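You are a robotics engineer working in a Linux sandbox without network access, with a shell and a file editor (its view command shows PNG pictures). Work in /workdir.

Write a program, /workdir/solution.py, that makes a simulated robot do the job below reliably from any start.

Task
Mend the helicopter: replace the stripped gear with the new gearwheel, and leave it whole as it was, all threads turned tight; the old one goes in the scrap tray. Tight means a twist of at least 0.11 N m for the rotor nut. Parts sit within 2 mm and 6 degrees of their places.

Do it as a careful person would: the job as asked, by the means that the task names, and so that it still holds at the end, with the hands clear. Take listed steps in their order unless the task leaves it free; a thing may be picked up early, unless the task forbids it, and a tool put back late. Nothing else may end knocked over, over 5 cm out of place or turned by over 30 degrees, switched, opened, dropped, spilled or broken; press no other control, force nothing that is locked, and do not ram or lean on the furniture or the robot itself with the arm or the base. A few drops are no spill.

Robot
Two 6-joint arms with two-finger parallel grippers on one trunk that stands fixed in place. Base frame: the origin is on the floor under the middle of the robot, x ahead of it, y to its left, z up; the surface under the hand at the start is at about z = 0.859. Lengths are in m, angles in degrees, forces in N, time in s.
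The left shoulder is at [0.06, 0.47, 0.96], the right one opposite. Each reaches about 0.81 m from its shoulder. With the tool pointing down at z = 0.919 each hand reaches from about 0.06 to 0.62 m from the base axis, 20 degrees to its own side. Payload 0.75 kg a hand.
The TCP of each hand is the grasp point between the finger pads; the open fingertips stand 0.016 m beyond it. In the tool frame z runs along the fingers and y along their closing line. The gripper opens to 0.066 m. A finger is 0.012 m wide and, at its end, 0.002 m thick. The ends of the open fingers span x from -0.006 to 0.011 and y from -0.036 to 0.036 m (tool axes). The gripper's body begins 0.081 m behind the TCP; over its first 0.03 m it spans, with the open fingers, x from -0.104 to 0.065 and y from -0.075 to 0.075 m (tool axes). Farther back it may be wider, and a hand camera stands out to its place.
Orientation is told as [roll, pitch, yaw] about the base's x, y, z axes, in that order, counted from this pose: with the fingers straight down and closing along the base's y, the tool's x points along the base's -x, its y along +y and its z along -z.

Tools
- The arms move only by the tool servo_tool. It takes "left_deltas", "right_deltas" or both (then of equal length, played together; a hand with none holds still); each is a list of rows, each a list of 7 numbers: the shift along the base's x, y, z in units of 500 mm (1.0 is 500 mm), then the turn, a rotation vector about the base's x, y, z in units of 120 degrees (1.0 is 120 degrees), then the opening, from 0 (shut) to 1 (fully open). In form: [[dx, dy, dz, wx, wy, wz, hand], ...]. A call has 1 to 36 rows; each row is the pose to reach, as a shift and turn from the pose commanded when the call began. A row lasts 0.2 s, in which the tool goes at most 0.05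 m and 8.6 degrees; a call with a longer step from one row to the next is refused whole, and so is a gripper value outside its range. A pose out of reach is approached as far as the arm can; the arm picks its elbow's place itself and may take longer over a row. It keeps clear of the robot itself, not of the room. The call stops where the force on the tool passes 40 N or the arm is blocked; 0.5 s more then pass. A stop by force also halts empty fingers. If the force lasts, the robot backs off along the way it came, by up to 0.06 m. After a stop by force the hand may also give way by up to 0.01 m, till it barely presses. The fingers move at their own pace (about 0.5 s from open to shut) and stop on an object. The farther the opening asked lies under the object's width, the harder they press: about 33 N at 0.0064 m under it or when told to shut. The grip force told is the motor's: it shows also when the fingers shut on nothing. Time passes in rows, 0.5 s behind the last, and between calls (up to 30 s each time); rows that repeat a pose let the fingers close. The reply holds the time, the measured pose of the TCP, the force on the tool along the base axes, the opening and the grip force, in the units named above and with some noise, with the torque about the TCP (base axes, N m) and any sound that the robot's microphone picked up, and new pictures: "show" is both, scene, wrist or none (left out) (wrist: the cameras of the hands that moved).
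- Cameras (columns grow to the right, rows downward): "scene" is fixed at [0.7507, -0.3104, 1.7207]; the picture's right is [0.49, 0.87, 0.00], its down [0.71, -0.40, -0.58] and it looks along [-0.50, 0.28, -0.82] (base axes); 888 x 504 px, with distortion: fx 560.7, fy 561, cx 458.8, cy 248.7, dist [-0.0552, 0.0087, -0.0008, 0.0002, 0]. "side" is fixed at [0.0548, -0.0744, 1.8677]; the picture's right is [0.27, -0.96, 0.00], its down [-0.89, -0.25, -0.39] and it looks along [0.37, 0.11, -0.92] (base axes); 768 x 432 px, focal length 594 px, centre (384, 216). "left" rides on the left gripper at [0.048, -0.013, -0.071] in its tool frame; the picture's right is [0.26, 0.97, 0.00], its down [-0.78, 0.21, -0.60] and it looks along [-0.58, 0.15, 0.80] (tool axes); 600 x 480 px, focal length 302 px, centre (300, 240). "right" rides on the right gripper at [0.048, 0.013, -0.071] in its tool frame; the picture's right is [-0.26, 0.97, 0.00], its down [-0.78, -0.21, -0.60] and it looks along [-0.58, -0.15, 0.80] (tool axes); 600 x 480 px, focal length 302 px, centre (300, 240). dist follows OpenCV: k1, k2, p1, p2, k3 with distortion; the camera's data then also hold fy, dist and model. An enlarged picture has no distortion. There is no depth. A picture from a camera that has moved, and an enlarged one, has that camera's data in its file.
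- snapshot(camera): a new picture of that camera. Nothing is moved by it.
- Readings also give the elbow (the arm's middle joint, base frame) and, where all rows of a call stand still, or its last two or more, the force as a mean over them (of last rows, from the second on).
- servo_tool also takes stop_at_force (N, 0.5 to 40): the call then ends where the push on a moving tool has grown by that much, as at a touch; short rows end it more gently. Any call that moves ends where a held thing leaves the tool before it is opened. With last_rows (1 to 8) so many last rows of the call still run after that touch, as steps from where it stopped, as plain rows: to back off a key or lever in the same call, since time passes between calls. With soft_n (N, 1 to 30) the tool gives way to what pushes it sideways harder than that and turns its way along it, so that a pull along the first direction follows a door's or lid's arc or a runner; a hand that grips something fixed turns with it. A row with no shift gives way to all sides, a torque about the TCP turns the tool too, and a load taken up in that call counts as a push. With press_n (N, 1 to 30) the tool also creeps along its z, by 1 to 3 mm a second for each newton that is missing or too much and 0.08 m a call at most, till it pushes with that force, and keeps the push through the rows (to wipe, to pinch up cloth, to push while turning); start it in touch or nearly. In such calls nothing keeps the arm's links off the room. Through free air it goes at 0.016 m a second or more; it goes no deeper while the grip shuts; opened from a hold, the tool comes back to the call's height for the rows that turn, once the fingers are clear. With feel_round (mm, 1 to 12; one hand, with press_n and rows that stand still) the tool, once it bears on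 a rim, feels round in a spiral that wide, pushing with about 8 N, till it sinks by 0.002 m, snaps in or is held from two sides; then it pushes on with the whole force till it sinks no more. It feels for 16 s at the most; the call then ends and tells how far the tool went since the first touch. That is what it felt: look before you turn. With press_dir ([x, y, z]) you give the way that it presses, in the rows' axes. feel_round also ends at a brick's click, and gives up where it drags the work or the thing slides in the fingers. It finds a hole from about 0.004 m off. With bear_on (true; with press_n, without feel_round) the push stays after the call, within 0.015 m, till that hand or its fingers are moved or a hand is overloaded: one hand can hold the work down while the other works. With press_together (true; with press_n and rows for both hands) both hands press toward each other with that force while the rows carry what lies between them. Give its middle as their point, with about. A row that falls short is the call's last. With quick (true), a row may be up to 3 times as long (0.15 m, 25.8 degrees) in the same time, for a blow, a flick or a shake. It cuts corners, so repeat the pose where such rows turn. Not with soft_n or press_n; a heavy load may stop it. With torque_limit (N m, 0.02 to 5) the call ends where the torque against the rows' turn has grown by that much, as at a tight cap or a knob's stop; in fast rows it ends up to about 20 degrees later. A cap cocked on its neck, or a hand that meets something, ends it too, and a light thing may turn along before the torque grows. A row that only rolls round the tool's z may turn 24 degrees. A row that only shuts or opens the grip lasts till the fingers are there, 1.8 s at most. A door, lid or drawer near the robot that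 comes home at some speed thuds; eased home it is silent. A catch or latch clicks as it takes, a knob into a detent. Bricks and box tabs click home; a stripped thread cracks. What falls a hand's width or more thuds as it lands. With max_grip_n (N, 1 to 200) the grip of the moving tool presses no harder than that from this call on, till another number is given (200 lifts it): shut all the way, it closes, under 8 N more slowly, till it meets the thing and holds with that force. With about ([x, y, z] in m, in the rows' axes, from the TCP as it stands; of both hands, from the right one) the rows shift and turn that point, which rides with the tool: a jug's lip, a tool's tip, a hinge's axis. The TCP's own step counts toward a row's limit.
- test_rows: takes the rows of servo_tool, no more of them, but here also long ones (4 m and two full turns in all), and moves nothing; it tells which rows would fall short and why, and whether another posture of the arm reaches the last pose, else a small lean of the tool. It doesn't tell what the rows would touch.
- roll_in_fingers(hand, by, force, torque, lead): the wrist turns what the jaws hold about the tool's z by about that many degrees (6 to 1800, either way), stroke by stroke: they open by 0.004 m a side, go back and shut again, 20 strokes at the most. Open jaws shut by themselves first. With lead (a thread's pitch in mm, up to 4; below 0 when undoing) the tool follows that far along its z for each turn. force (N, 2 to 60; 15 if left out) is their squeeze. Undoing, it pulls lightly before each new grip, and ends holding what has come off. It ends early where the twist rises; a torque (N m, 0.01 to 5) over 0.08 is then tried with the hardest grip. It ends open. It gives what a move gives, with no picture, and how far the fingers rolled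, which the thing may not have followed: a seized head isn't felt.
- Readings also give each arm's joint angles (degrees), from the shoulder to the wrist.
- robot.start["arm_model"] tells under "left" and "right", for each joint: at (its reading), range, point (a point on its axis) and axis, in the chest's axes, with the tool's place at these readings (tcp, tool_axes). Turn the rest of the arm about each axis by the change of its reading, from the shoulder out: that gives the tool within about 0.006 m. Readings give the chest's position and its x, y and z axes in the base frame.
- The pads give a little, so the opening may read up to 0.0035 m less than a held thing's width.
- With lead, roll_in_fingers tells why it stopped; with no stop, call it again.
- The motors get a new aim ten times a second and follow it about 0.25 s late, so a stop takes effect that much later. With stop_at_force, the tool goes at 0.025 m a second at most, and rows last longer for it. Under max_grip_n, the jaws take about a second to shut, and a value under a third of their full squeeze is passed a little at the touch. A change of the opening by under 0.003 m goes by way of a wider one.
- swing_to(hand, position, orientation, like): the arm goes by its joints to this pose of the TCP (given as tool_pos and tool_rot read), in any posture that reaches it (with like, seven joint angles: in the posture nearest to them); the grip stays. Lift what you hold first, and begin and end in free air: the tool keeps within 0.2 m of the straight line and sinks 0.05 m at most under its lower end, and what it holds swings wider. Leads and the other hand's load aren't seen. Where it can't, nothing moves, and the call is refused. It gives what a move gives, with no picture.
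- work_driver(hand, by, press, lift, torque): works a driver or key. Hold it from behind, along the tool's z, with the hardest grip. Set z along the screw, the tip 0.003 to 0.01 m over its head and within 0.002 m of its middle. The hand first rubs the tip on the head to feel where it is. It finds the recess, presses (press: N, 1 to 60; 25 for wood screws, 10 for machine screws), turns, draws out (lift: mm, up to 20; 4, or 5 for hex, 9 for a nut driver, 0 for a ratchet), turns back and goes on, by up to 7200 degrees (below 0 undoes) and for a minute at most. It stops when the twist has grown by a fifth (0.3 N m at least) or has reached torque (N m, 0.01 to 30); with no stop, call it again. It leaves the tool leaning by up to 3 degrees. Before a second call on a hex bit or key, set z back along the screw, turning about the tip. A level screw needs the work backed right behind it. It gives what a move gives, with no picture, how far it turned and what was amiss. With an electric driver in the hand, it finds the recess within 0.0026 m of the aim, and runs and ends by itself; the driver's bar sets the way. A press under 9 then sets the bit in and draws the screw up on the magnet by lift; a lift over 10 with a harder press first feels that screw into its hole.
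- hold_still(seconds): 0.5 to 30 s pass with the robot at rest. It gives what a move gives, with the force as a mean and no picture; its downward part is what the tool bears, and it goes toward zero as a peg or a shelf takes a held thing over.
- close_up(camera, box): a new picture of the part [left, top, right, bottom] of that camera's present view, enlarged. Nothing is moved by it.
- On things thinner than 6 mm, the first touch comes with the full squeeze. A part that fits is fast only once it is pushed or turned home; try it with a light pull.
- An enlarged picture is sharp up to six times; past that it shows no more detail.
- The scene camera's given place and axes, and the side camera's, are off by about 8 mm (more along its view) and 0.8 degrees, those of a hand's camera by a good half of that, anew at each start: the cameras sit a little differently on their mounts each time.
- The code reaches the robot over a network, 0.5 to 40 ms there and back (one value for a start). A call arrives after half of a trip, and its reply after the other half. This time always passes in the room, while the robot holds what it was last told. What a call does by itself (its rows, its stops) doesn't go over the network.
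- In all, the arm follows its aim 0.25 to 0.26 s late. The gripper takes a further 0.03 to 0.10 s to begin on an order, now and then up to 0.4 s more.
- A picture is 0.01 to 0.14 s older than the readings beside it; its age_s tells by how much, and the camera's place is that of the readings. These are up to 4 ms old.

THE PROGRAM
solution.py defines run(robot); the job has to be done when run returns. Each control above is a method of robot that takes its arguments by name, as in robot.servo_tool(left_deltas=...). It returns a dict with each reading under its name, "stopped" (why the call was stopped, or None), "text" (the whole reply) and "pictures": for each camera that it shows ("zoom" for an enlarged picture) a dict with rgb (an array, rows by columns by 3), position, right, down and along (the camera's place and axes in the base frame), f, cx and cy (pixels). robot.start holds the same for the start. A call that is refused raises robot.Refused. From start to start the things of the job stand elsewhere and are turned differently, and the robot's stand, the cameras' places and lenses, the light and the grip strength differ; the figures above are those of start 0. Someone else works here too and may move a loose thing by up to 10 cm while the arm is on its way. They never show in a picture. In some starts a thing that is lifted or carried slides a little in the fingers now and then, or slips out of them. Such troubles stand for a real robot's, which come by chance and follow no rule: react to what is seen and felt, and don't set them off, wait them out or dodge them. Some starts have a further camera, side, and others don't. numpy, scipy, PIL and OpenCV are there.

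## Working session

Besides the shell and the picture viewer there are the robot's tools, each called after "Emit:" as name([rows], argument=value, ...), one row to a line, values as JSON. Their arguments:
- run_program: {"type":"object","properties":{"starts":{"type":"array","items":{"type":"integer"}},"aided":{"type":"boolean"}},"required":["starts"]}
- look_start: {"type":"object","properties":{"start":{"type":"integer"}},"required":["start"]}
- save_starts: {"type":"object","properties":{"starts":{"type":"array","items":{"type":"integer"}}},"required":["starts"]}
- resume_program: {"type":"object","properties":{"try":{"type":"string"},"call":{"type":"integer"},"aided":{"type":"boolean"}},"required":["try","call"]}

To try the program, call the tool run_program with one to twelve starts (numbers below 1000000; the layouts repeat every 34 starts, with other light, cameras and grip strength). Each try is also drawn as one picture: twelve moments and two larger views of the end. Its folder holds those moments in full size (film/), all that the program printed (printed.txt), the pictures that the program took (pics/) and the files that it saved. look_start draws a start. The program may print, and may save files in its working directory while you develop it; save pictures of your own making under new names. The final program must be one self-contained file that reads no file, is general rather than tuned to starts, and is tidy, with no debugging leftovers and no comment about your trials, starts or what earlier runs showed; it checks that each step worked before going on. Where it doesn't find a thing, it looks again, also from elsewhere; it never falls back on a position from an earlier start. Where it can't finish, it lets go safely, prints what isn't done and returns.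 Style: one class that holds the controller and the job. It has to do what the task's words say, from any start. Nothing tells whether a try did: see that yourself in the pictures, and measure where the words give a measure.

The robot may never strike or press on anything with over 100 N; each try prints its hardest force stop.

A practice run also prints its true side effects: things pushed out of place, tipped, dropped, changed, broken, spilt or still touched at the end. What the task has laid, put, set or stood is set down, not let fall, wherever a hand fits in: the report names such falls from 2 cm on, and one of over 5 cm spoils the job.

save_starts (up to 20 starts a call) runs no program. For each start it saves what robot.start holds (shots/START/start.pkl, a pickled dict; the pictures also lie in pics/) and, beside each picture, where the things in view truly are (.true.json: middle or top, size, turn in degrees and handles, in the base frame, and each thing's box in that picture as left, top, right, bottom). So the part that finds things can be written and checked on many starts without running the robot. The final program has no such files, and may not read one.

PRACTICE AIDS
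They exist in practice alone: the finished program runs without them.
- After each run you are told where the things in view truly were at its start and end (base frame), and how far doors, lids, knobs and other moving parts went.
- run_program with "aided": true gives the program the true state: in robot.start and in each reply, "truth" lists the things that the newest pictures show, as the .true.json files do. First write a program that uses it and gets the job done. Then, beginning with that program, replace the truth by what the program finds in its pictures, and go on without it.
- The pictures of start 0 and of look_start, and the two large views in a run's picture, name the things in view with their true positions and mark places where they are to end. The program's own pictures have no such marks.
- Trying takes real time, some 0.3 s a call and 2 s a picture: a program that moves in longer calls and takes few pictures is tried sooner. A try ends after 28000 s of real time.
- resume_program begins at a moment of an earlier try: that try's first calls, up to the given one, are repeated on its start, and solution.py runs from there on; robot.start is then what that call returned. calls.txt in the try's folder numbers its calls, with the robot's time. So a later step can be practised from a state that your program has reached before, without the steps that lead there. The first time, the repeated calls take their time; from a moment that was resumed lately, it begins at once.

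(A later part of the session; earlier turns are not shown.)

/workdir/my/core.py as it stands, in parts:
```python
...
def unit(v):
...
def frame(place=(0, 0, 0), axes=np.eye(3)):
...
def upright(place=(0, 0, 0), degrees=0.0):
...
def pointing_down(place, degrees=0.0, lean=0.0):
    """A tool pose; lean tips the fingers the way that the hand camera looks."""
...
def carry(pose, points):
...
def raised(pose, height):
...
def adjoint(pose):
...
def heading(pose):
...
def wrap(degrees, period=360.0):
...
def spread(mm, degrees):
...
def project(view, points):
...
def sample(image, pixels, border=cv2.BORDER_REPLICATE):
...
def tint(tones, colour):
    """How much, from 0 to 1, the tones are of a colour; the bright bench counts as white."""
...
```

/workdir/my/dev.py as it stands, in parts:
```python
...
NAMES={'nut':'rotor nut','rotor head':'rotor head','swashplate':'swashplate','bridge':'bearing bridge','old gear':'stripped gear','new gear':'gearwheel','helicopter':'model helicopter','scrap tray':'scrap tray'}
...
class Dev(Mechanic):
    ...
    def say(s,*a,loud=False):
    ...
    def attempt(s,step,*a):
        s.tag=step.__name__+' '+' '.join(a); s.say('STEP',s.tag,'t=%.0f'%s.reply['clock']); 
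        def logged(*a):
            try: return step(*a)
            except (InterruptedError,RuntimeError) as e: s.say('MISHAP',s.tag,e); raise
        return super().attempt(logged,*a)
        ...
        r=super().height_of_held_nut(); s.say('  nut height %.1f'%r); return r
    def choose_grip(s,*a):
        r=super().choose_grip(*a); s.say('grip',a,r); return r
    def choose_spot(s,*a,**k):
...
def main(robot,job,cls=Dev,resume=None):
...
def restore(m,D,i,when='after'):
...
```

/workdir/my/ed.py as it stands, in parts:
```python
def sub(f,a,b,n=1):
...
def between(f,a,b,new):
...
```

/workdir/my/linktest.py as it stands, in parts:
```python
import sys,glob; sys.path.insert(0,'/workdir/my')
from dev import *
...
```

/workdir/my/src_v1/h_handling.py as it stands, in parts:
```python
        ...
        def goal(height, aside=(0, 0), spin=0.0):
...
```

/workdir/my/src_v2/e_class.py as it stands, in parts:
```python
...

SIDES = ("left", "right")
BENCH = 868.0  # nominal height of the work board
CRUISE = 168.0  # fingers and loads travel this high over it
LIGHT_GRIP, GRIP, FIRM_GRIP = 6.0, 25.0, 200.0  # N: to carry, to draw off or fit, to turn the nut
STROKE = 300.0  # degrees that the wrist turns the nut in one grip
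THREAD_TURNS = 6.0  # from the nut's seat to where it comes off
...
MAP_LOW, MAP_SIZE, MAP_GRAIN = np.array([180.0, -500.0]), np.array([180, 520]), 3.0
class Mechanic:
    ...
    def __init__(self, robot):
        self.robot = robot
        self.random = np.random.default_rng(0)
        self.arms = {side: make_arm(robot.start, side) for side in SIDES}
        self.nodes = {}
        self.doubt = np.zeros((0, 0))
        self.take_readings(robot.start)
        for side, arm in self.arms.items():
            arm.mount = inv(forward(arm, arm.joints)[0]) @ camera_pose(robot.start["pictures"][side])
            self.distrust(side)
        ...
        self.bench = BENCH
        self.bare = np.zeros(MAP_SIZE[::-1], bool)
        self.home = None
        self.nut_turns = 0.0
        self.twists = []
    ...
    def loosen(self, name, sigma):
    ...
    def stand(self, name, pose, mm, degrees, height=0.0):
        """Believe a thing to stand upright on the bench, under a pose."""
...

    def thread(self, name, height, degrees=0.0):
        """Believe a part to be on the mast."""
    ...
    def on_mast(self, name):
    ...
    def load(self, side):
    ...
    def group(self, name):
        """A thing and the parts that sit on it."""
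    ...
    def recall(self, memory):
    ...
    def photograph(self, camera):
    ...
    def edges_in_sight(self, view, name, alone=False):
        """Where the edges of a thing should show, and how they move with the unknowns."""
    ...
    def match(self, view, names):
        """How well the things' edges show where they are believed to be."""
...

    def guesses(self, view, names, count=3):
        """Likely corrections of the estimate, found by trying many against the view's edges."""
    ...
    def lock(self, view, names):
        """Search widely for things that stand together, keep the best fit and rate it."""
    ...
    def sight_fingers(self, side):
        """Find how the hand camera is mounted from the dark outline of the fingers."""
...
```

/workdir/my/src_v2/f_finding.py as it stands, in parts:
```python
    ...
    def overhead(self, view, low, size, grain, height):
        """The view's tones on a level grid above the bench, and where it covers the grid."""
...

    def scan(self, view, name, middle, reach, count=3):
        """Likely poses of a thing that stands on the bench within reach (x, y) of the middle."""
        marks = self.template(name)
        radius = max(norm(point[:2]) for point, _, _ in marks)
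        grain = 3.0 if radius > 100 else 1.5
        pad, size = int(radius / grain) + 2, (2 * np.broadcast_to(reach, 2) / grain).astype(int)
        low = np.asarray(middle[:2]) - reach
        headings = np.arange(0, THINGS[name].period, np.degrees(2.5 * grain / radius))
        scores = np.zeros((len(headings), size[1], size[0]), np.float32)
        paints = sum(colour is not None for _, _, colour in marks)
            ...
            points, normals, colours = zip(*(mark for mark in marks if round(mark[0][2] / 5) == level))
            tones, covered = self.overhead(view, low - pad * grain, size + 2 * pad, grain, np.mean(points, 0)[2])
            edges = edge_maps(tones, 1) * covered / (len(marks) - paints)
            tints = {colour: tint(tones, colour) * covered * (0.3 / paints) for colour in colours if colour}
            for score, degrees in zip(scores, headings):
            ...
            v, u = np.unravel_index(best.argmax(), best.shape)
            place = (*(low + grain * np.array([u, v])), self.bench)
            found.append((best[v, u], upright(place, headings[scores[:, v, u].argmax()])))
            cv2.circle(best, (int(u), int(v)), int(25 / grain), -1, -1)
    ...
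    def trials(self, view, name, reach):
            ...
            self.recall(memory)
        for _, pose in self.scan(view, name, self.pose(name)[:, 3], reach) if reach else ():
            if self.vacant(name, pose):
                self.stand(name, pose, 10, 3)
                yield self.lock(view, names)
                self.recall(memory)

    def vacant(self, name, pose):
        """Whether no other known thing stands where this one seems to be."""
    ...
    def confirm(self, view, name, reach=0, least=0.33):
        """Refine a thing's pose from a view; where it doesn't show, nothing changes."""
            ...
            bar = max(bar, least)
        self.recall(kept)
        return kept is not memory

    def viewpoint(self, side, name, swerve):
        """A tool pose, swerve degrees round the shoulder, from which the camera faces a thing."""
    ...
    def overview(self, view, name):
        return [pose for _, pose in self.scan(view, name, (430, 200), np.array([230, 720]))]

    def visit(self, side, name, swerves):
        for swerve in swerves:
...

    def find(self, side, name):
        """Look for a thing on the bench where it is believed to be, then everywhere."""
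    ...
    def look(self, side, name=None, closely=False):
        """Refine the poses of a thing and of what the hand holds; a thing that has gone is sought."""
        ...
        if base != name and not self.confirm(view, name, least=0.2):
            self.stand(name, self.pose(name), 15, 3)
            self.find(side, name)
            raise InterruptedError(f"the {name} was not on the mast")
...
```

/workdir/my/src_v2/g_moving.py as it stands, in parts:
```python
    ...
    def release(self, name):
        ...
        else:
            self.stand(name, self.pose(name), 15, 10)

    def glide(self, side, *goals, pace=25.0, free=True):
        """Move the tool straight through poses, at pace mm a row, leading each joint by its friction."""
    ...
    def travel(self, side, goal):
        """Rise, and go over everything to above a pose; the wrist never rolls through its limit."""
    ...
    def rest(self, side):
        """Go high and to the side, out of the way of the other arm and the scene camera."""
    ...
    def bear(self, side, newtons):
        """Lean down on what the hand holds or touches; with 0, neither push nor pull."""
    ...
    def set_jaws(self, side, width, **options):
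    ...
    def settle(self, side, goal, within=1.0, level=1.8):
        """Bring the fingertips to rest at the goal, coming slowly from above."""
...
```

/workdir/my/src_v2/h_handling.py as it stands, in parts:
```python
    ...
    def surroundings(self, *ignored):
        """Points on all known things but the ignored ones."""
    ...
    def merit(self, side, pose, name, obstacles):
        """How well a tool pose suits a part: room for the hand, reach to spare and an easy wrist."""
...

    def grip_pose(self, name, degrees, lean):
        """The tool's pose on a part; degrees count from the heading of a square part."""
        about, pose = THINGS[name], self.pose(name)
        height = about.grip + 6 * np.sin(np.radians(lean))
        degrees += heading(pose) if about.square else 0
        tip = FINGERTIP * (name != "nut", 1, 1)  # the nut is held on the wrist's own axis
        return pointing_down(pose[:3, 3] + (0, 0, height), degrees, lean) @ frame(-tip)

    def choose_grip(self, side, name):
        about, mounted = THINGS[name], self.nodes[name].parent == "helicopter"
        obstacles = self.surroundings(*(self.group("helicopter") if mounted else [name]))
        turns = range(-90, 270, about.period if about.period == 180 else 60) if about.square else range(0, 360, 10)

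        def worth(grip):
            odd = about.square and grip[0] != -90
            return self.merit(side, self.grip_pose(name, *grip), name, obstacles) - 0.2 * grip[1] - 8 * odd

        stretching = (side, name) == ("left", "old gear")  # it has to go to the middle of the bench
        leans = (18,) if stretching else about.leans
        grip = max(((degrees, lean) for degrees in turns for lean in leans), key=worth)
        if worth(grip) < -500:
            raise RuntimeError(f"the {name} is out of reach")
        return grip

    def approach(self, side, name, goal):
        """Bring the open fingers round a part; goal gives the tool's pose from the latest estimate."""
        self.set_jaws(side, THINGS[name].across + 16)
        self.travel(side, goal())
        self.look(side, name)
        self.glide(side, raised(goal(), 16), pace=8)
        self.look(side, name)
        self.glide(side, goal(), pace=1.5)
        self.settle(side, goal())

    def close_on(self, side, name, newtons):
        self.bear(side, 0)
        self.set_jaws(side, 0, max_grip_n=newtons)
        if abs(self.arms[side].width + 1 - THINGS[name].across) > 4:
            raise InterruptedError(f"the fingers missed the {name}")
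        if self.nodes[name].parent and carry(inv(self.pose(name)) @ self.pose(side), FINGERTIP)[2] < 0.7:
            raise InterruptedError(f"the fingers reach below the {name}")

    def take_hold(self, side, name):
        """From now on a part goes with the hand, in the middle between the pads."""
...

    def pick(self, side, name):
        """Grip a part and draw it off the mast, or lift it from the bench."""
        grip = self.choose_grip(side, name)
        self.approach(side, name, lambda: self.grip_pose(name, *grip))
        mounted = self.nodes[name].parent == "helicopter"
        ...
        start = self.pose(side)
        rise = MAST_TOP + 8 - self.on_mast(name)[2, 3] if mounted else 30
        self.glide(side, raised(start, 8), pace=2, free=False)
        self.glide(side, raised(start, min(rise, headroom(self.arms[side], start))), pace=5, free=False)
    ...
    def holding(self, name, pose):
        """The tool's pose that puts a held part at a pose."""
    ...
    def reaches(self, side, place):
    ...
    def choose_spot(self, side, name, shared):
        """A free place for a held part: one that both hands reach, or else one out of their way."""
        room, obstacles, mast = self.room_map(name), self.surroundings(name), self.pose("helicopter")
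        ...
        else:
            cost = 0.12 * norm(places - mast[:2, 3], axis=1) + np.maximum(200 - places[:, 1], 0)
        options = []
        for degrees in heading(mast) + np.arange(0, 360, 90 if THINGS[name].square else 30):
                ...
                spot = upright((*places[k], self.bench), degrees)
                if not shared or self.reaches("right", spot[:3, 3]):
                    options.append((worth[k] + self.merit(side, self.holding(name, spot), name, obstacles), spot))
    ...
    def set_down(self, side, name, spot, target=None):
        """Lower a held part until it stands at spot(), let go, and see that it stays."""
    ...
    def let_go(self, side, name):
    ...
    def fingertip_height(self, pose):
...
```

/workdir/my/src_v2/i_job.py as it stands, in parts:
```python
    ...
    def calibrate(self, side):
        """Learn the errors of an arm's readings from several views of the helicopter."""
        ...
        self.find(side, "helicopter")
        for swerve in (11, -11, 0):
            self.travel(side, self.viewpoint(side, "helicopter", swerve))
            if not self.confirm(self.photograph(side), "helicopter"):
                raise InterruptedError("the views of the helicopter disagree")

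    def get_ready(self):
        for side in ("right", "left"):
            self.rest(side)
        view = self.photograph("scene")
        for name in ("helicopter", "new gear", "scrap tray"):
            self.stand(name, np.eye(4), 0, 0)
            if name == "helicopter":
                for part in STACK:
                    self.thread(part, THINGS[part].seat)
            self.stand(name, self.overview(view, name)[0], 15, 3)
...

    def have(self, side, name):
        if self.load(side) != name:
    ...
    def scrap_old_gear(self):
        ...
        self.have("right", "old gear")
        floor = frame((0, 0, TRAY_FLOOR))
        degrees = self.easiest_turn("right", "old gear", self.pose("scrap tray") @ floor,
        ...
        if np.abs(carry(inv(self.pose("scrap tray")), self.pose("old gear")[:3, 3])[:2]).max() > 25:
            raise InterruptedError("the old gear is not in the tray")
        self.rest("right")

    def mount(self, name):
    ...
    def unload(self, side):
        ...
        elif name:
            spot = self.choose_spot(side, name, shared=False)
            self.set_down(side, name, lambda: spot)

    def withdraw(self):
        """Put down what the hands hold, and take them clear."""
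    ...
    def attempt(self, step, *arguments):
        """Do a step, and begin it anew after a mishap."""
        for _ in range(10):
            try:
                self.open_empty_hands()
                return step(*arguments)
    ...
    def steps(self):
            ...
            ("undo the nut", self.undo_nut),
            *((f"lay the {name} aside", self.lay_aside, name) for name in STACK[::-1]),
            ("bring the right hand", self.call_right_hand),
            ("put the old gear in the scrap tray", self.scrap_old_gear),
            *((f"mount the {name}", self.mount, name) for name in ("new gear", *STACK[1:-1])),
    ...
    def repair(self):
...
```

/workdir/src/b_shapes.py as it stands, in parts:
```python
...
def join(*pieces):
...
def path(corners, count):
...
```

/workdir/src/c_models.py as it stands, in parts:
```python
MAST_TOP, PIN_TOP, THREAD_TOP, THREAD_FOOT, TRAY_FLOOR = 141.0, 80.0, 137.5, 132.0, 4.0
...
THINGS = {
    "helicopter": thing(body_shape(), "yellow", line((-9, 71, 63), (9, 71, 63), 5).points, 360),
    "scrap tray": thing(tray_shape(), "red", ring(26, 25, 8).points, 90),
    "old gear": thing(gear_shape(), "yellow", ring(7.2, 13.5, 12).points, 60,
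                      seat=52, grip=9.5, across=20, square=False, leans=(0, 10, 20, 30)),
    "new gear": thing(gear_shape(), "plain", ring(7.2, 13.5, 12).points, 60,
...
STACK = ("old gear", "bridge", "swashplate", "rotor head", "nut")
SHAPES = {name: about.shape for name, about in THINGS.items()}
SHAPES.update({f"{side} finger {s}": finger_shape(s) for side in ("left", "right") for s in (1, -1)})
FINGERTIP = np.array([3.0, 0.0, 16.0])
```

View /workdir/start0/pics/000_side.png

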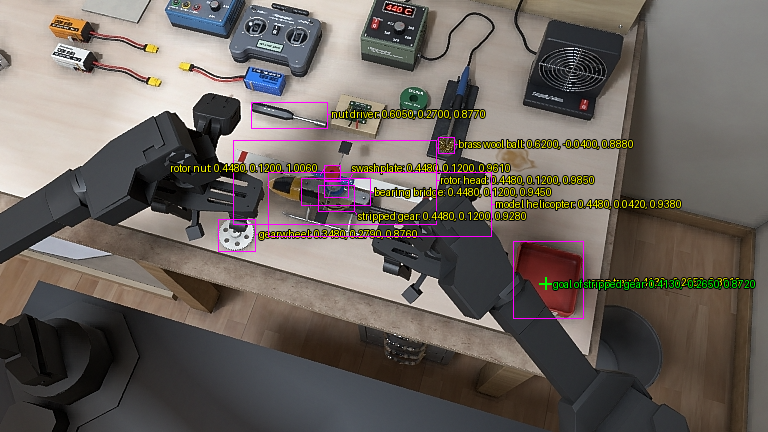

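View /workdir/start0/pics/000_scene.png

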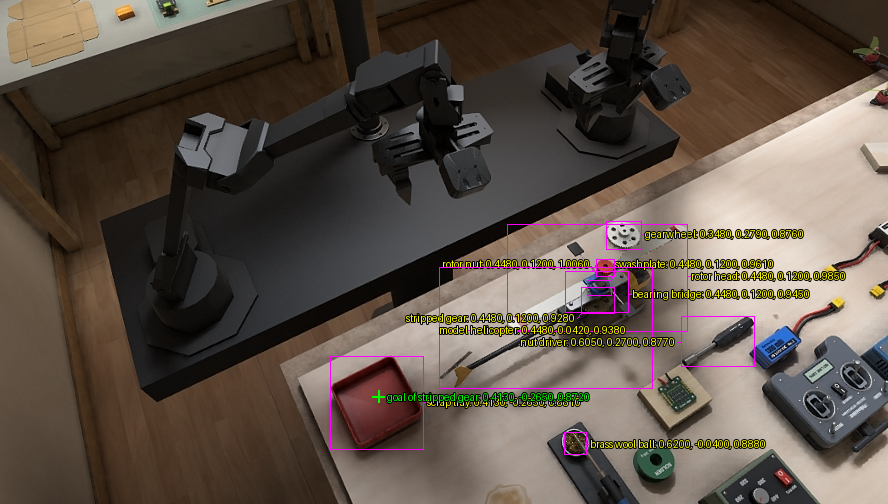

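```bash
cd /workdir; cat > /tmp/e2.py <<'E'
import sys; sys.path.insert(0,'/workdir/my')
from ed import *
e,f,g,h,i=['src/'+n for n in ('e_class.py','f_finding.py','g_moving.py','h_handling.py','i_job.py')]
sub(e,'''SIDES = ("left", "right")
BENCH = 868.0  # nominal height of the work board
''','''SIDES = ("left", "right")
OTHER = dict(zip(SIDES, SIDES[::-1]))
BENCH = 868.0  # nominal height of the work board
LEVELS = (0, -18, -36)  # heights over it at which a fallen part is sought
''')
sub(e,'''        self.home = None
''','''        self.working, self.calibrated = "left", set()
        self.home = None
''')
sub(e,'''    def thread(self, name, height, degrees=0.0):''','''    def suppose(self, name, pose):
        """Believe a thing to stand somewhere near a pose; a part may be on the board or beside it."""
        self.stand(name, pose, 12, 4, min(pose[2, 3] - self.bench, 0))
        if name in PARTS:
            self.loosen(name, spread((0, 0, 8), 0))

    def spin(self, name, degrees):
        node, change = self.nodes[name], adjoint(upright(degrees=-degrees))
        node.pose = node.pose @ upright(degrees=degrees)
        self.doubt[node.slot] = change @ self.doubt[node.slot]
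        self.doubt[:, node.slot] = self.doubt[:, node.slot] @ change.T

    def thread(self, name, height, degrees=0.0):''')
sub(e,'''    def guesses(self, view, names, count=3):''','''    def coloured(self, view, name):
        """Whether a view shows a thing's colour where it is believed to be."""
        about = THINGS[name]
        pixels = project(view, carry(inv(self.pose(view.camera)) @ self.pose(name), about.paint))
        return tint(sample(view.tones, pixels[None]), about.colour).mean() > 0.25

    def sight_links(self, view):
        """Only three small links show how the swashplate is turned: try every heading."""
        scores = []
        for _ in range(60):
            scores.append(self.match(view, ["swashplate"]))
            self.spin("swashplate", 2)
        best = 2 * np.argmax(scores) * (max(scores) > scores[0] + 0.025)
        self.spin("swashplate", wrap(best, 120) - 120)

    def guesses(self, view, names, count=3):''')
sub('src/c_models.py','''SHAPES = {name''','''PARTS = ("new gear", *STACK)
SHAPES = {name''')
sub(f,'''    def scan(self, view, name, middle, reach, count=3):
        """Likely poses of a thing that stands on the bench within reach (x, y) of the middle."""
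''','''    def scan(self, view, name, middle, reach, count=3):
        """Likely poses of a thing that stands within reach (x, y) of the middle, the best first."""
        found = []
        for height in LEVELS if name in PARTS else (0,):
            found += self.scan_level(view, name, middle, reach, height, count)
        return sorted(found, key=lambda hit: -hit[0])[:count + len(found) // 4]

    def scan_level(self, view, name, middle, reach, height, count):
''')
sub(f,'''            tones, covered = self.overhead(view, low - pad * grain, size + 2 * pad, grain, np.mean(points, 0)[2])
''','''            tones, covered = self.overhead(
                view, low - pad * grain, size + 2 * pad, grain, height + np.mean(points, 0)[2])
''')
sub(f,'''            place = (*(low + grain * np.array([u, v])), self.bench)
''','''            place = (*(low + grain * np.array([u, v])), self.bench + height)
''')
sub(f,'''                self.stand(name, pose, 10, 3)
                yield self.lock(view, names)
''','''                self.suppose(name, pose)
                yield self.lock(view, names) * self.coloured(view, name)
''')
sub(f,'''        self.recall(kept)
        return''','''        self.recall(kept)
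        if kept is not memory and name == "swashplate":
            self.sight_links(view)
        return''')
sub(f,'''self.scan(view, name, (430, 200), np.array([230, 720]))]''','''self.scan(view, name, (380, 200), np.array([280, 720]))]''')
sub(f,'''            if self.vacant(name, pose):
                self.stand(name, pose, 15, 3)
                if self.visit''','''            if self.vacant(name, pose) and norm((pose[:3, 3] - self.arms[side].shoulder)[:2]) > 200:
                self.suppose(name, pose)
                if self.visit''')
sub(f,'''            self.stand(name, self.pose(name), 15, 3)
            self.find(side, name)''','''            self.suppose(name, self.pose(name))
            self.find(side, name)''')
sub(g,'''            self.stand(name, self.pose(name), 15, 10)
''','''            self.suppose(name, self.pose(name))
''')
between(h,'''    def grip_pose(''','''    def take_hold(''','''    def grip_pose(self, name, degrees, lean):
        """The tool's pose on a part; degrees count from the heading of a square part."""
        about, pose = THINGS[name], self.pose(name)
        height = about.grip + 6 * np.sin(np.radians(lean))
        degrees += heading(pose) if about.square else 0
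        tip = FINGERTIP * (name != "nut" or lean > 0, 1, 1)  # the nut is held on the wrist's own axis
        return pointing_down(pose[:3, 3] + (0, 0, height), degrees, lean) @ frame(-tip)

    def choose_grip(self, side, name, stretching=False):
        """The best heading and lean for the hand, if any; a stretching hand leans to reach farther."""
        about, mounted = THINGS[name], self.nodes[name].parent == "helicopter"
        obstacles = self.surroundings(*(self.group("helicopter") if mounted else [name]))
        turns = range(-90, 270, about.period if about.period == 180 else 60) if about.square else range(0, 360, 10)
        leans = about.leans if not stretching else (18,) if mounted else (18, 30)

        def worth(grip):
            odd = about.square and grip[0] != -90
            return self.merit(side, self.grip_pose(name, *grip), name, obstacles) - 0.2 * grip[1] - 8 * odd

        grip = max(((degrees, lean) for degrees in turns for lean in leans), key=worth)
        return grip if worth(grip) > -500 else None

    def approach(self, side, name, goal):
        """Bring the open fingers round a part; goal gives the tool's pose from the latest estimate."""
        planned = goal()
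        self.set_jaws(side, THINGS[name].across + 16)
        self.travel(side, planned)
        self.look(side, name)
        if abs(wrap(heading(goal()) - heading(planned))) > 15:
            raise InterruptedError(f"the {name} is turned another way")
        self.glide(side, raised(goal(), 16), pace=8)
        self.look(side, name)
        self.glide(side, goal(), pace=1.5)
        self.settle(side, goal())

    def close_on(self, side, name, newtons):
        self.bear(side, 0)
        self.set_jaws(side, 0, max_grip_n=newtons)
        if abs(self.arms[side].width + 1 - THINGS[name].across) > 4:
            raise InterruptedError(f"the fingers missed the {name}")
        if self.nodes[name].parent and self.fingertip_height(self.pose(side)) < THINGS[name].seat:
            raise InterruptedError(f"the fingers reach below the {name}")

''')
sub(h,'''    def pick(self, side, name):
        """Grip a part and draw it off the mast, or lift it from the bench."""
        grip = self.choose_grip(side, name)
''','''    def pick(self, side, name, stretching=False):
        """Grip a part and draw it off the mast, or lift it from the bench."""
        grip = self.choose_grip(side, name, stretching)
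        if not grip:
            raise RuntimeError(f"the {name} is out of reach")
''')
sub(h,'''        rise = MAST_TOP + 8 - self.on_mast(name)[2, 3] if mounted else 30
''','''        rise = (MAST_TOP + 8 if mounted else 30) - self.on_mast(name)[2, 3]
''')
sub(h,'''        """A free place for a held part: one that both hands reach, or else one out of their way."""''',
'''        """A free place for a held part: one that both hands reach, or else one well back from the edge."""''')
sub(h,'''            cost = 0.12 * norm(places - mast[:2, 3], axis=1) + np.maximum(200 - places[:, 1], 0)
''','''            cost = (0.12 * norm(places - mast[:2, 3], axis=1) + np.maximum(200 - places[:, 1], 0)
                    + 0.4 * np.maximum(mast[0, 3] - 30 - places[:, 0], 0))
''')
sub(h,'''self.reaches("right", spot[:3, 3])''','''self.reaches(OTHER[side], spot[:3, 3])''')
sub(i,'''                raise InterruptedError("the views of the helicopter disagree")
''','''                raise InterruptedError("the views of the helicopter disagree")
        self.calibrated.add(side)

    def employ(self, side):
        """Let this hand work while the other rests."""
        if side != self.working:
            self.rest(self.working)
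            self.working = side
        if side not in self.calibrated:
            self.calibrate(side)
''')
between(i,'''    def have(''','''        floor = frame''','''    def put_aside(self, side, shared=False):
        name = self.load(side)
        spot = self.choose_spot(side, name, shared)
        self.set_down(side, name, lambda: spot)

    def bring_nearer(self, helper, name, side):
        """Let the helper stretch for a part and lay it where the other hand, or itself, grips it well."""
        self.employ(helper)
        if not self.load(helper):
            self.pick(helper, name, stretching=True)
        self.put_aside(helper, shared=helper != side or side == "right")

    def have(self, side, name):
        """Get a part into a hand, wherever it lies."""
        for helper in (OTHER[side], side):
            if self.load(helper) != name and (self.load(side) or self.choose_grip(side, name)):
                break
            if self.load(side) != name and (self.load(helper) or self.choose_grip(helper, name, stretching=True)):
                self.bring_nearer(helper, name, side)
        self.employ(side)
        if not self.load(side):
            self.pick(side, name)

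    def lay_aside(self, name):
        self.have("left", name)
        self.put_aside("left")

    def scrap_old_gear(self):
        if not any(map(self.load, SIDES)):
            self.employ("right")
            self.find("right", "scrap tray")
        self.have("right", "old gear")
''')
sub(i,'''            raise InterruptedError("the old gear is not in the tray")
        self.rest("right")
''','''            raise InterruptedError("the old gear is not in the tray")
''')
sub(i,'''            spot = self.choose_spot(side, name, shared=False)
            self.set_down(side, name, lambda: spot)

    def withdraw''','''            self.put_aside(side)

    def withdraw''')
sub(i,'''for name in STACK[::-1]),
            ("bring the right hand", self.call_right_hand),
''','''for name in STACK[:0:-1]),
            ("take off the old gear", self.bring_nearer, "left", "old gear", "right"),
''')
E
python3 /tmp/e2.py; bash my/build.sh; sed -n 1,200p my/dry.py | head -70
```

```text
from dev import *
import json,tempfile,time
class Stub:
    class Refused(Exception): pass
    def __init__(s,start):
        s.start=start; s.r=dict(start); s.arms={k:make_arm(start,k) for k in SIDES}; s.t=0; s.rows=0
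        for k,a in s.arms.items(): a.joints=np.radians(start[k+'_joint angles'])[JOINTS]; a.aim=forward(a,a.joints)[0]
    def put(s,k,T):
        a=s.arms[k]; a.joints=backward(a,T,a.joints); P=forward(a,a.joints)[0]
        if norm(gap(T,P)[:3])>3: print('short',k,gap(T,P)[:3])
        if np.abs(a.joints[5])>np.radians(172): print('roll limit',np.degrees(a.joints))
        s.r[k+'_tool_pos']=P[:3,3]/1e3; s.r[k+'_tool_rot']=Rotation.from_matrix(P[:3,:3]@DOWN).as_euler('xyz',degrees=True); s.r[k+'_joint angles']=np.degrees(np.insert(a.joints,2,0))
    def swing_to(s,hand,position,orientation,like):
        a=s.arms[hand]; a.joints=np.radians(like)[JOINTS]; a.aim=pointing_down(np.array(position)*1e3,orientation[2]); s.put(hand,a.aim); return dict(s.r)
    def servo_tool(s,**k):
        for side in SIDES:
            if side+'_deltas' in k:
                a=s.arms[side]; last=a.aim; assert len(k[side+'_deltas'])<=36
                for d in k[side+'_deltas']:
                    T=moved(a.aim,np.array(d[:6])*np.repeat([500,np.radians(120)],3)); g=gap(T,last); last=T
                    assert norm(g[:3])<50 and np.degrees(norm(g[3:]))<24; s.put(side,T); s.t+=.2
                a.aim=last; s.t+=.5; s.r[side+'_width']=d[6]*.066 if d[6] else s.across/1e3
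        s.r['clock']=s.t; return dict(s.r)
    def snapshot(s,camera): return dict(s.r)
    def close_up(s,camera,box): return dict(s.r,pictures={'zoom':s.r['pictures'][camera]})
class Dry(Dev):
    def note(s,*a): s.shots.append(0)
    def checkpoint(s): pass
    def trials(s,*a): s.scores=[]; yield .6
    def fit(s,*a,**k): pass
    def sight_fingers(s,side): return 1
    def overview(s,view,name):
        t=TR[NAMES[name] if name!='helicopter' else 'rotor nut']; return [upright(np.array(t.get('centre',t.get('top')))*1e3)]
    def chart(s,view):
        X=MAP_LOW+np.indices(s.bare.shape)[::-1].T.transpose(1,0,2)*MAP_GRAIN-s.pose('helicopter')[:2,3]
        s.bare=(abs(X[...,0])<136)&(X[...,1]<700)&(X[...,1]>-470)
    def close_on(s,side,name,*a): s.robot.r.across=THINGS[name].across; super().close_on(side,name,*a)
    def settle(s,side,goal,**k): s.arms[side].way[:]=0; return super().settle(side,goal,**k)
core.aim_for=lambda arm,j: forward(arm,j)[0]
for i in map(int,sys.argv[1:]):
    os.chdir('/workdir'); st=pickle.load(open(f'shots/{i}/start.pkl','rb')); TR={x['name']:x for x in json.load(open(f'shots/{i}/pics/000_scene.true.json'))['things']}
    os.chdir('/tmp'); t0=time.time(); m=Dry(Stub(st)); m.repair(); print(i,'calls',m.robot.n,'pics',len(m.shots),'t',round(m.robot.r.t),'cpu',round(time.time()-t0)); os.system("grep -E '^[0-9]+ (grip|spot)' trace.txt | cut -d' ' -f2- | tr -d \"'\" | tr '\\n' ';'; echo")
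```

```bash
cd /workdir; cat > /tmp/e3.py <<'E'
import sys; sys.path.insert(0,'/workdir/my')
from ed import *
e,f,g,h,i=['src/'+n for n in ('e_class.py','f_finding.py','g_moving.py','h_handling.py','i_job.py')]
between(i,'''    def put_aside(''','''    def lay_aside(''','''    def put_aside(self, side, shared=False):
        name = self.load(side)
        spot = self.choose_spot(side, name, shared or side == "right")
        self.set_down(side, name, lambda: spot)

    def fetch(self, side, name, shared):
        """Stretch for a part and lay it nearer to this hand or, if shared, to the other."""
        self.employ(side)
        if not self.load(side):
            self.pick(side, name, stretching=True)
        self.put_aside(side, shared)

    def within_grip(self, side, name, stretching=False):
        if self.nodes[name].parent in SIDES:
            return self.load(side) == name
        return bool(self.choose_grip(side, name) or self.choose_grip(side, name, stretching))

    def have(self, side, name):
        """Get a part into a hand; one that lies too far off is fetched first."""
        if not self.within_grip(side, name, stretching=True):
            self.fetch(OTHER[side], name, shared=True)
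        if not self.within_grip(side, name):
            self.fetch(side, name, shared=False)
        self.employ(side)
        if not self.load(side):
            self.pick(side, name)

''')
sub(i,'''self.bring_nearer, "left", "old gear", "right"),''','''self.fetch, "left", "old gear", True),''')
sub(i,'''        for _ in range(10):
            try:
''','''        for self.mishaps in range(10):
            try:
''')
sub(e,'''        self.home = None
''','''        self.mishaps = 0
        self.home = None
''')
sub(h,'''        obstacles = self.surroundings(*(self.group("helicopter") if mounted else [name]))
''','''        obstacles = self.surroundings(*(self.group("helicopter") if mounted else [name]))
        if self.pose(name)[2, 3] < self.bench - 8:
            board = MAP_LOW + np.argwhere(self.bare[::2, ::2])[:, ::-1] * 2 * MAP_GRAIN
            obstacles = np.vstack([obstacles, np.insert(board, 2, self.bench, axis=1)])
        whim = 0 if mounted else 4 * max(self.mishaps - 2, 0)  # a grip that keeps failing gives way to others
''')
sub(h,'''            return self.merit(side, self.grip_pose(name, *grip), name, obstacles) - 0.2 * grip[1] - 8 * odd
''','''            merit = self.merit(side, self.grip_pose(name, *grip), name, obstacles)
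            return merit - 0.2 * grip[1] - 8 * odd + whim * self.random.normal()
''')
between(f,'''        for _, pose in self.scan(view, name, self.pose(name)[:, 3], reach)''','''    def vacant(''','''        hits = self.scan(view, name, self.pose(name)[:, 3], reach) if reach else []
        poses = [pose for _, pose in hits if self.vacant(name, pose)]
        askew = [(pose, spread((0, 0, 10), (7, 7, 0))) for pose in poses[:2] if name in PARTS]
        for pose, slack in [(pose, np.zeros(6)) for pose in poses] + askew:
            self.suppose(name, pose)
            self.loosen(name, slack)
            yield self.lock(view, names) * self.coloured(view, name) - 0.04 * slack.any()
            self.recall(memory)

''')
between(f,'''    def visit(''','''    def find(''','''    def shows(self, side, name, swerve, reach=0):
        self.travel(side, self.viewpoint(side, name, swerve))
        return self.confirm(self.photograph(side), name, reach)

    def visit(self, side, name, swerves):
        """Whether a thing shows near where it is believed to be; a part must show from two sides."""
        return any(self.shows(side, name, swerve, reach=140)
                   and (name not in PARTS or self.shows(side, name, 0 if swerve else 12)) for swerve in swerves)

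''')
sub(i,'''        for swerve in (11, -11, 0):
            self.travel(side, self.viewpoint(side, "helicopter", swerve))
            if not self.confirm(self.photograph(side), "helicopter"):
                raise InterruptedError("the views of the helicopter disagree")
''','''        if not all(self.shows(side, "helicopter", swerve) for swerve in (11, -11, 0)):
            raise InterruptedError("the views of the helicopter disagree")
''')
sub('my/dev.py',"""s.tag=step.__name__+' '+' '.join(a)""","""s.tag=step.__name__+' '+' '.join(map(str,a))""")
sub('my/dev.py',"""    def choose_grip(s,*a):
        r=super().choose_grip(*a); s.say('grip',a,r); return r""","""    def choose_grip(s,*a,**k):
        r=super().choose_grip(*a,**k); s.say('grip',a,r); return r""")
E
python3 /tmp/e3.py; bash my/build.sh; cd my; python3 dry.py 0 7 | cut -c1-1500
cat > /workdir/my/coltest.py <<'E'
import sys,glob; sys.path.insert(0,'/workdir/my')
from dev import *
R={}
for d in sorted(glob.glob('/workdir/runs/02[12]_start*')):
    m,D=load(d)
    for i,sh in enumerate(D['shots']):
        if i%3 or 'scene' in sh['camera'] or sh['pic']['f']>400: continue
        v=restore(m,D,i)
        for n in THINGS:
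            if n in m.nodes and m.nodes[n].parent is None and len(m.edges_in_sight(v,n).pixels)>25 and m.match(v,m.group(n))>0.42:
                a=THINGS[n]; px=project(v,carry(inv(m.pose(v.camera))@m.pose(n),a.paint))
                if ((px>0)&(px<v.size)).all(): R.setdefault(n,[]).append(tint(sample(v.tones,px[None]),a.colour).mean())
for n,x in R.items(): print(n,len(x),np.percentile(x,[0,2,10,50]))
E
python3 /workdir/my/coltest.py
```

```text
spot (left, nut, False) [ 56. 244.] 180;grip (left, rotor head) (-90, 0);grip (left, rotor head) (-90, 0);grip (left, rotor head, False) (-90, 0);spot (left, rotor head, False) [-16. 343.] 0;grip (left, swashplate) (-90, 0);grip (left, swashplate) (-90, 0);grip (left, swashplate, False) (-90, 0);grip (left, swashplate) (-90, 0);grip (left, swashplate) (-90, 0);grip (left, swashplate, False) (-90, 0);grip (left, swashplate) (-90, 0);grip (left, swashplate) (-90, 0);grip (left, swashplate, False) (-90, 0);grip (left, swashplate) (90, 0);grip (left, swashplate) (90, 0);grip (left, swashplate, False) (90, 0);spot (left, swashplate, False) [ 83. 100.] -90;grip (left, bridge) (-90, 0);grip (left, bridge) (-90, 0);grip (left, bridge, False) (-90, 0);spot (left, bridge, False) [101. 199.] 0;grip (left, old gear, True) (320, 18);spot (left, old gear, True) [ -88. -116.] -30;grip (right, old gear) (60, 10);grip (right, old gear) (60, 10);grip (right, old gear, False) (60, 10);grip (left, new gear) (330, 0);grip (left, new gear) (330, 0);grip (left, new gear, False) (330, 0);grip (left, bridge) (-90, 0);grip (left, bridge) (-90, 0);grip (left, bridge, False) (-90, 0);grip (left, swashplate) (-90, 0);grip (left, swashplate) (-90, 0);grip (left, swashplate, False) (-90, 0);grip (left, swashplate) (-90, 10);grip (left, swashplate) (-90, 10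);grip (left, swashplate, False) (-90, 10);grip (left, swashplate) (-90, 20);grip (left, swashplate) (-90, 20);grip (left, swashplate, False) (-90, 20);g
spot (left, nut, False) [ 83. 235.] -120;grip (left, rotor head) (-90, 0);grip (left, rotor head) (-90, 0);grip (left, rotor head, False) (-90, 0);spot (left, rotor head, False) [  2. 343.] 0;grip (left, swashplate) (-90, 0);grip (left, swashplate) (-90, 0);grip (left, swashplate, False) (-90, 0);grip (left, swashplate) (-90, 0);grip (left, swashplate) (-90, 0);grip (left, swashplate, False) (-90, 0);grip (left, swashplate) (-90, 0);grip (left, swashplate) (-90, 0);grip (left, swashplate, False) (-90, 0);grip (left, swashplate) (-90, 0);grip (left, swashplate) (-90, 0);grip (left, swashplate, False) (-90, 0);grip (left, swashplate) (-90, 0);grip (left, swashplate) (-90, 0);grip (left, swashplate, False) (-90, 0);grip (left, swashplate) (-90, 0);grip (left, swashplate) (-90, 0);grip (left, swashplate, False) (-90, 0);grip (left, swashplate) (-90, 0);grip (left, swashplate) (-90, 0);grip (left, swashplate, False) (-90, 0);spot (left, swashplate, False) [ 74. 127.] -90;grip (left, bridge) (-90, 0);grip (left, bridge) (-90, 0);grip (left, bridge, False) (-90, 0);spot (left, bridge, False) [-61. 226.] 0;grip (left, old gear, True) (320, 18);spot (left, old gear, True) [ -88. -116.] -30;grip (right, old gear) (60, 10);grip (right, old gear) (60, 10);grip (right, old gear, False) (60, 10);grip (left, new gear) (320, 0);grip (left, new gear) (320, 0);grip (left, new gear, False) (320, 0);grip (left, bridge) (-90, 0);grip (left, bridge) (-90, 0);grip (left, bridge, False) (-90, 0);gri
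Trying again: the swashplate is turned another way.
Trying again: the swashplate is turned another way.
Trying again: the swashplate is turned another way.
Trying again: the swashplate is turned another way.
Trying again: the swashplate is turned another way.
Trying again: the swashplate is turned another way.
Trying again: the swashplate is turned another way.
Trying again: the swashplate is turned another way.
Trying again: the swashplate is turned another way.
Trying again: the swashplate is turned another way.
Trying again: the swashplate is turned another way.
Trying again: the swashplate is turned another way.
Trying again: the swashplate is turned another way.
Stopped: it went wrong again and again. Not done: mount the swashplate; mount the rotor head; start the nut; tighten the nut; see that all parts sit right.
0 calls 380 pics 96 t 624 cpu 40
Trying again: the swashplate is turned another way.
Trying again: the swashplate is turned another way.
Trying again: the swashplate is turned another way.
Trying again: the swashplate is turned another way.
Trying again: the swashplate is turned another way.
Trying again: the swashplate is turned another way.
Trying again: the swashplate is turned another way.
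Trying again: the swashplate is turned another way.
Trying again: the swashplate is turned another way.
Trying again: the swashplate is turned another way.
Trying again: the swashplate is turned another way.
Trying again: the swashplate is turned another way.
Trying again: the swashplate does not sit right.
Stopped: the nut does not take the thread. Not done: start the nut; tighten the nut; see that all parts sit right.
7 calls 673 pics 186 t 1195 cpu 58
helicopter 314 [0. 0. 0. 1.]
scrap tray 73 [0.02 0.21 0.39 0.78]
new gear 38 [0.73 0.73 0.74 0.82]
nut 72 [0.63 0.72 1.   1.  ]
rotor head 34 [0.01 0.01 0.28 1.  ]
swashplate 28 [0.43 0.65 0.88 0.95]
bridge 39 [0.33 0.34 0.35 0.63]
old gear 32 [0.45 0.55 0.83 0.94]
```

```bash
cd /workdir; cat > /tmp/e4.py <<'E'
import sys; sys.path.insert(0,'/workdir/my')
from ed import *
e,f,g,h,i=['src/'+n for n in ('e_class.py','f_finding.py','g_moving.py','h_handling.py','i_job.py')]
sub(e,'''        """Whether a view shows a thing's colour where it is believed to be."""''','''        """Whether a view shows a part's colour where it is believed to be; large things pass by shape alone."""''')
sub(e,'''return tint(sample(view.tones, pixels[None]), about.colour).mean() > 0.25''','''return name not in PARTS or tint(sample(view.tones, pixels[None]), about.colour).mean() > 0.2''')
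sub('my/dry.py','''    def sight_fingers(s,side): return 1
''','''    def sight_fingers(s,side): return 1
    def sight_links(s,view): pass
''')
sub('my/dev.py',"""        r=super().choose_grip(*a,**k); s.say('grip',a,r); return r""","""        r=super().choose_grip(*a,**k)
        if sys._getframe(1).f_code.co_name=='pick' or not r: s.say('grip',a,r)
        return r""")
E
python3 /tmp/e4.py; bash my/build.sh; cd my; python3 dry.py 0 7 13| cut -c1-900
cat > /workdir/my/sab.py <<'E'
from dev import *
class Sab(Dev):
    """test harness: lets parts go at chosen places, and gives the program a wrong belief"""
    plan={}; last=6
    def put_aside(s,side,shared=False):
        name=s.load(side); todo=s.plan.get(name)
        if not todo: return super().put_aside(side,shared)
        kind,x,y,z,deg=todo.pop(0); H=s.pose('helicopter')
        if kind=='right':
            super().put_aside(side,True); s.employ('right'); s.pick('right',name); side='right'
        here=s.pose(name)
        spot=upright((x,y,s.bench+z),heading(here)+deg) if kind!='rel' else upright((*carry(H,(x,y,0))[:2],s.bench+z),heading(here)+deg)
        s.travel(side,s.holding(name,spot)); s.glide(side,s.holding(name,spot))
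        s.suppose(name,frame((*(unit((H[:3,3]-spot[:3,3])[:2])*70),0))@upright((*spot[:2,3],s.bench),heading(here)))
        s.let_go(side,name); s.photograph(side); t=s.robot.truth[NAMES[name]]
        s.say('DROPPED',name,t['centre'],t['yaw'],t['tilt'],loud=True)
        s.employ('left')
        raise InterruptedError('test drop')
    def steps(s): return super().steps()[:s.last]
E
cat > /workdir/solution.py <<'E'
import sys; sys.path.insert(0,'/workdir/my')
from sab import *
Sab.plan={'nut':[('abs',150,230,-10,0),('rel',0,230,165,0)],'rotor head':[('rel',-20,230,165,20),('rel',-75,60,160,10)],'swashplate':[('rel',-165,150,10,35),('right',400,-150,20,20)],'bridge':[('abs',170,150,0,30),('rel',-30,100,165,60)],'old gear':[('rel',-30,-60,150,0)]}
def run(robot): main(robot,lambda m:m.repair(),Sab)
E
```

```text
spot (left, nut, False) [ 56. 244.] 180;grip (left, rotor head, False) (-90, 0);spot (left, rotor head, False) [-16. 343.] 0;grip (left, swashplate, False) (-90, 0);spot (left, swashplate, False) [ 65. 127.] 90;grip (left, bridge, False) (-90, 0);spot (left, bridge, False) [110. 190.] 0;grip (left, old gear, True) (320, 18);spot (left, old gear, True) [ -88. -116.] -30;grip (right, old gear, False) (60, 10);grip (left, new gear, False) (330, 0);grip (left, bridge, False) (-90, 0);grip (left, swashplate, False) (-90, 0);grip (left, rotor head, False) (-90, 0);grip (left, nut, False) (0, 0);
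spot (left, nut, False) [ 83. 235.] -120;grip (left, rotor head, False) (-90, 0);spot (left, rotor head, False) [  2. 343.] 0;grip (left, swashplate, False) (-90, 0);spot (left, swashplate, False) [ 65. 127.] 90;grip (left, bridge, False) (-90, 0);spot (left, bridge, False) [-70. 226.] 0;grip (left, old gear, True) (320, 18);spot (left, old gear, True) [ -88. -116.] -30;grip (right, old gear, False) (60, 10);grip (left, new gear, False) (320, 0);grip (left, bridge, False) (-90, 0);grip (left, swashplate, False) (-90, 0);grip (left, rotor head, False) (-90, 0);grip (left, nut, False) (350, 0);
spot (left, nut, False) [ 88. 231.] -120;grip (left, rotor head, False) (-90, 0);spot (left, rotor head, False) [-20. 339.] 0;grip (left, swashplate, False) (-90, 0);spot (left, swashplate, False) [ 70. 132.] 90;grip (left, bridge, False) (-90, 0);spot (left, bridge, False) [ 88. 438.] 180;grip (left, old gear, True) (310, 18);spot (left, old gear, True) [-83. -66.] 0;grip (right, old gear, False) (60, 20);grip (left, new gear, False) (320, 0);grip (left, bridge, False) (-90, 0);grip (left, swashplate, False) (-90, 0);grip (left, rotor head, False) (-90, 0);grip (left, nut, False) (340, 0);
Stopped: the nut does not take the thread. Not done: start the nut; tighten the nut; see that all parts sit right.
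0 calls 602 pics 165 t 1076 cpu 39
Stopped: the nut does not take the thread. Not done: start the nut; tighten the nut; see that all parts sit right.
7 calls 604 pics 165 t 1077 cpu 27
Stopped: the nut does not take the thread. Not done: start the nut; tighten the nut; see that all parts sit right.
13 calls 610 pics 165 t 1090 cpu 33
```

Emit:
run_program(starts=[2,23], aided=true)

```text
start 2: the program ran to its end; ended at 958 s after 463 calls; force stops 0; side effects: none; picture: runs/023_start2/film.png
truly, at the start (base frame, m): gearwheel middle [0.278, 0.238, 0.876], turned 64.0 degrees; bearing bridge middle [0.398, 0.07, 0.945], turned -90.0 degrees; swashplate middle [0.398, 0.07, 0.961], turned -90.0 degrees; rotor head middle [0.398, 0.07, 0.985], turned -90.0 degrees; rotor nut middle [0.398, 0.07, 1.006], turned -90.0 degrees; stripped gear middle [0.398, 0.07, 0.928], turned -90.0 degrees; scrap tray top [0.363, -0.315, 0.872], turned -90.0 degrees; model helicopter middle [0.398, -0.008, 0.938], turned -90.0 degrees; scrap tray middle [0.363, -0.315, 0.881], turned -90.0 degrees; brass wool ball middle [0.57, -0.09, 0.888], turned -90.0 degrees; nut driver middle [0.555, 0.22, 0.877], turned 180.0 degrees; speed controller board middle [0.59, 0.09, 0.882], turned -90.0 degrees
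truly, at the end (base frame, m): gearwheel middle [0.217, 0.248, 0.858], turned 76.0 degrees; bearing bridge middle [0.394, 0.067, 0.945], turned -91.0 degrees; swashplate middle [0.392, -0.152, 0.877], turned 113.0 degrees; rotor head middle [0.391, 0.416, 0.883], turned -90.0 degrees; rotor nut middle [0.491, 0.29, 0.874], turned 145.0 degrees; stripped gear middle [0.394, 0.067, 0.928], turned -91.0 degrees; scrap tray top [0.363, -0.315, 0.872], turned -90.0 degrees; white battery minus lead middle [0.559, 0.583, 0.872]; scrap tray middle [0.363, -0.315, 0.881], turned -90.0 degrees; flight battery middle [0.558, 0.679, 0.883], turned -91.0 degrees; white battery plus lead middle [0.566, 0.583, 0.872]; white battery plug middle [0.557, 0.51, 0.872], turned 179.0 degrees; tape measure hook middle [0.517, 0.834, 0.881], slid to -0.0 (shut 0.0, open 0.05); tape measure middle [0.504, 0.854, 0.881], turned -114.0 degrees; orange battery minus lead middle [0.629, 0.623, 0.872]; orange battery plug middle [0.631, 0.55, 0.872], turned -178.0 degrees
truly, parts that move: tape measure hook slides from 0 (shut) to 50 (open) mm: -0 at the start, -0 to -0 on the way, -0 at the end; pitch stick turns from 0 (shut) to 27 (open) degrees: -0 at the start, -0 to -0 on the way, -0 at the end; roll gimbal turns from 0 (shut) to 25 (open) degrees: 0 at the start, 0 to 0 on the way, 0 at the end; drone battery socket turns from 0 (shut) to 25 (open) degrees: -0 at the start, -0 to -0 on the way, -0 at the end; rear left motor turns from 0 (shut) to 360 (open) degrees: -0 at the start, -0 to -0 on the way, -0 at the end; temperature dial turns from 0 (shut) to 240 (open) degrees: 0 at the start, 0 to 0 on the way, 0 at the end; throttle stick turns from -27 (shut) to 27 (open) degrees: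 -27 at the start, -27 to -27 on the way, -27 at the end; transmitter power switch turns from -12 (shut) to 12 (open) degrees: -12 at the start, -12 to -12 on the way, -12 at the end
154 DROPPED nut [0.156, 0.235, 0.839] 147.0 0
Trying again: test drop.
Trying again: the nut was not where it had been.
180 DROPPED nut [0.393, 0.304, 0.874] 147.0 0
Trying again: test drop.
Trying again: the nut was not where it had been.
238 DROPPED rotor head [0.373, 0.303, 0.883] -65.0 0
Trying again: test drop.
Trying again: the rotor head was not where it had been.
263 DROPPED rotor head [0.235, 0.142, 0.867] -54.0 17
Trying again: test drop.
Trying again: the rotor head was not where it had been.
320 DROPPED swashplate [0.233, 0.212, 0.86] -46.0 13
Trying again: test drop.
Trying again: the swashplate was not where it had been.
Trying again: the swashplate is turned another way.
Trying again: the swashplate was not where it had been.
Trying again: the swashplate is turned another way.
Trying again: the swashplate is turned another way.
415 DROPPED swashplate [0.392, -0.152, 0.877] 113.0 0
Trying again: test drop.
Stopped: the swashplate is nowhere to be seen. Not done: lay the swashplate aside; lay the bridge aside.

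start 23: the program ran to its end; ended at 487 s after 234 calls; force stops 0; side effects: heli body tipped; heli body was pushed out of place; picture: runs/023_start23/film.png
truly, at the start (base frame, m): gearwheel middle [0.35, 0.325, 0.876], turned -56.0 degrees; bearing bridge middle [0.448, 0.12, 0.945], turned -90.0 degrees; swashplate middle [0.448, 0.12, 0.961], turned -90.0 degrees; rotor head middle [0.448, 0.12, 0.985], turned -90.0 degrees; rotor nut middle [0.448, 0.12, 1.006], turned -90.0 degrees; stripped gear middle [0.448, 0.12, 0.928], turned -90.0 degrees; scrap tray top [0.413, -0.265, 0.872], turned -90.0 degrees; model helicopter middle [0.448, 0.042, 0.938], turned -90.0 degrees; scrap tray middle [0.413, -0.265, 0.881], turned -90.0 degrees; brass wool ball middle [0.62, -0.04, 0.888], turned -90.0 degrees; nut driver middle [0.605, 0.27, 0.877], turned 180.0 degrees; speed controller board middle [0.64, 0.14, 0.882], turned -90.0 degrees
truly, at the end (base frame, m): gearwheel middle [0.35, 0.325, 0.876], turned -56.0 degrees; bearing bridge middle [0.519, 0.108, 0.929], turned -29.0 degrees; swashplate middle [0.527, 0.121, 0.934], turned -30.0 degrees; rotor head middle [0.54, 0.145, 0.942], turned -36.0 degrees; rotor nut middle [0.522, 0.361, 0.874], turned -137.0 degrees; stripped gear middle [0.511, 0.094, 0.925], turned -26.0 degrees; scrap tray top [0.413, -0.265, 0.872], turned -90.0 degrees; white battery plug middle [0.607, 0.56, 0.872], turned 179.0 degrees; white battery minus lead middle [0.609, 0.633, 0.872]; white battery plus lead middle [0.616, 0.633, 0.872]; scrap tray middle [0.413, -0.265, 0.881], turned -90.0 degrees; flight battery middle [0.608, 0.729, 0.883], turned -91.0 degrees
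truly, parts that move: pitch stick turns from 0 (shut) to 27 (open) degrees: -0 at the start, -0 to -0 on the way, -0 at the end; roll gimbal turns from 0 (shut) to 25 (open) degrees: 0 at the start, 0 to 0 on the way, 0 at the end; tape measure hook slides from 0 (shut) to 50 (open) mm: -0 at the start, -0 to -0 on the way, -0 at the end; rear left motor turns from 0 (shut) to 360 (open) degrees: -0 at the start, -0 to -0 on the way, -0 at the end; soldering station switch turns from -12 (shut) to 12 (open) degrees: -12 at the start, -12 to -12 on the way, -12 at the end; temperature dial turns from 0 (shut) to 240 (open) degrees: 0 at the start, 0 to 0 on the way, 0 at the end; throttle stick turns from -27 (shut) to 27 (open) degrees: -27 at the start, -27 to -27 on the way, -27 at the end; transmitter power switch turns from -12 (shut) to 12 (open) degrees: -12 at the start, -12 to -12 on the way, -12 at the end
Trying again: the left arm stopped: it fell short.
167 DROPPED nut [0.437, 0.355, 0.874] 147.0 0
Trying again: test drop.
Trying again: the nut was not where it had been.
Stopped: the helicopter is nowhere to be seen. Not done: lay the rotor head aside; lay the swashplate aside; lay the bridge aside.
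```

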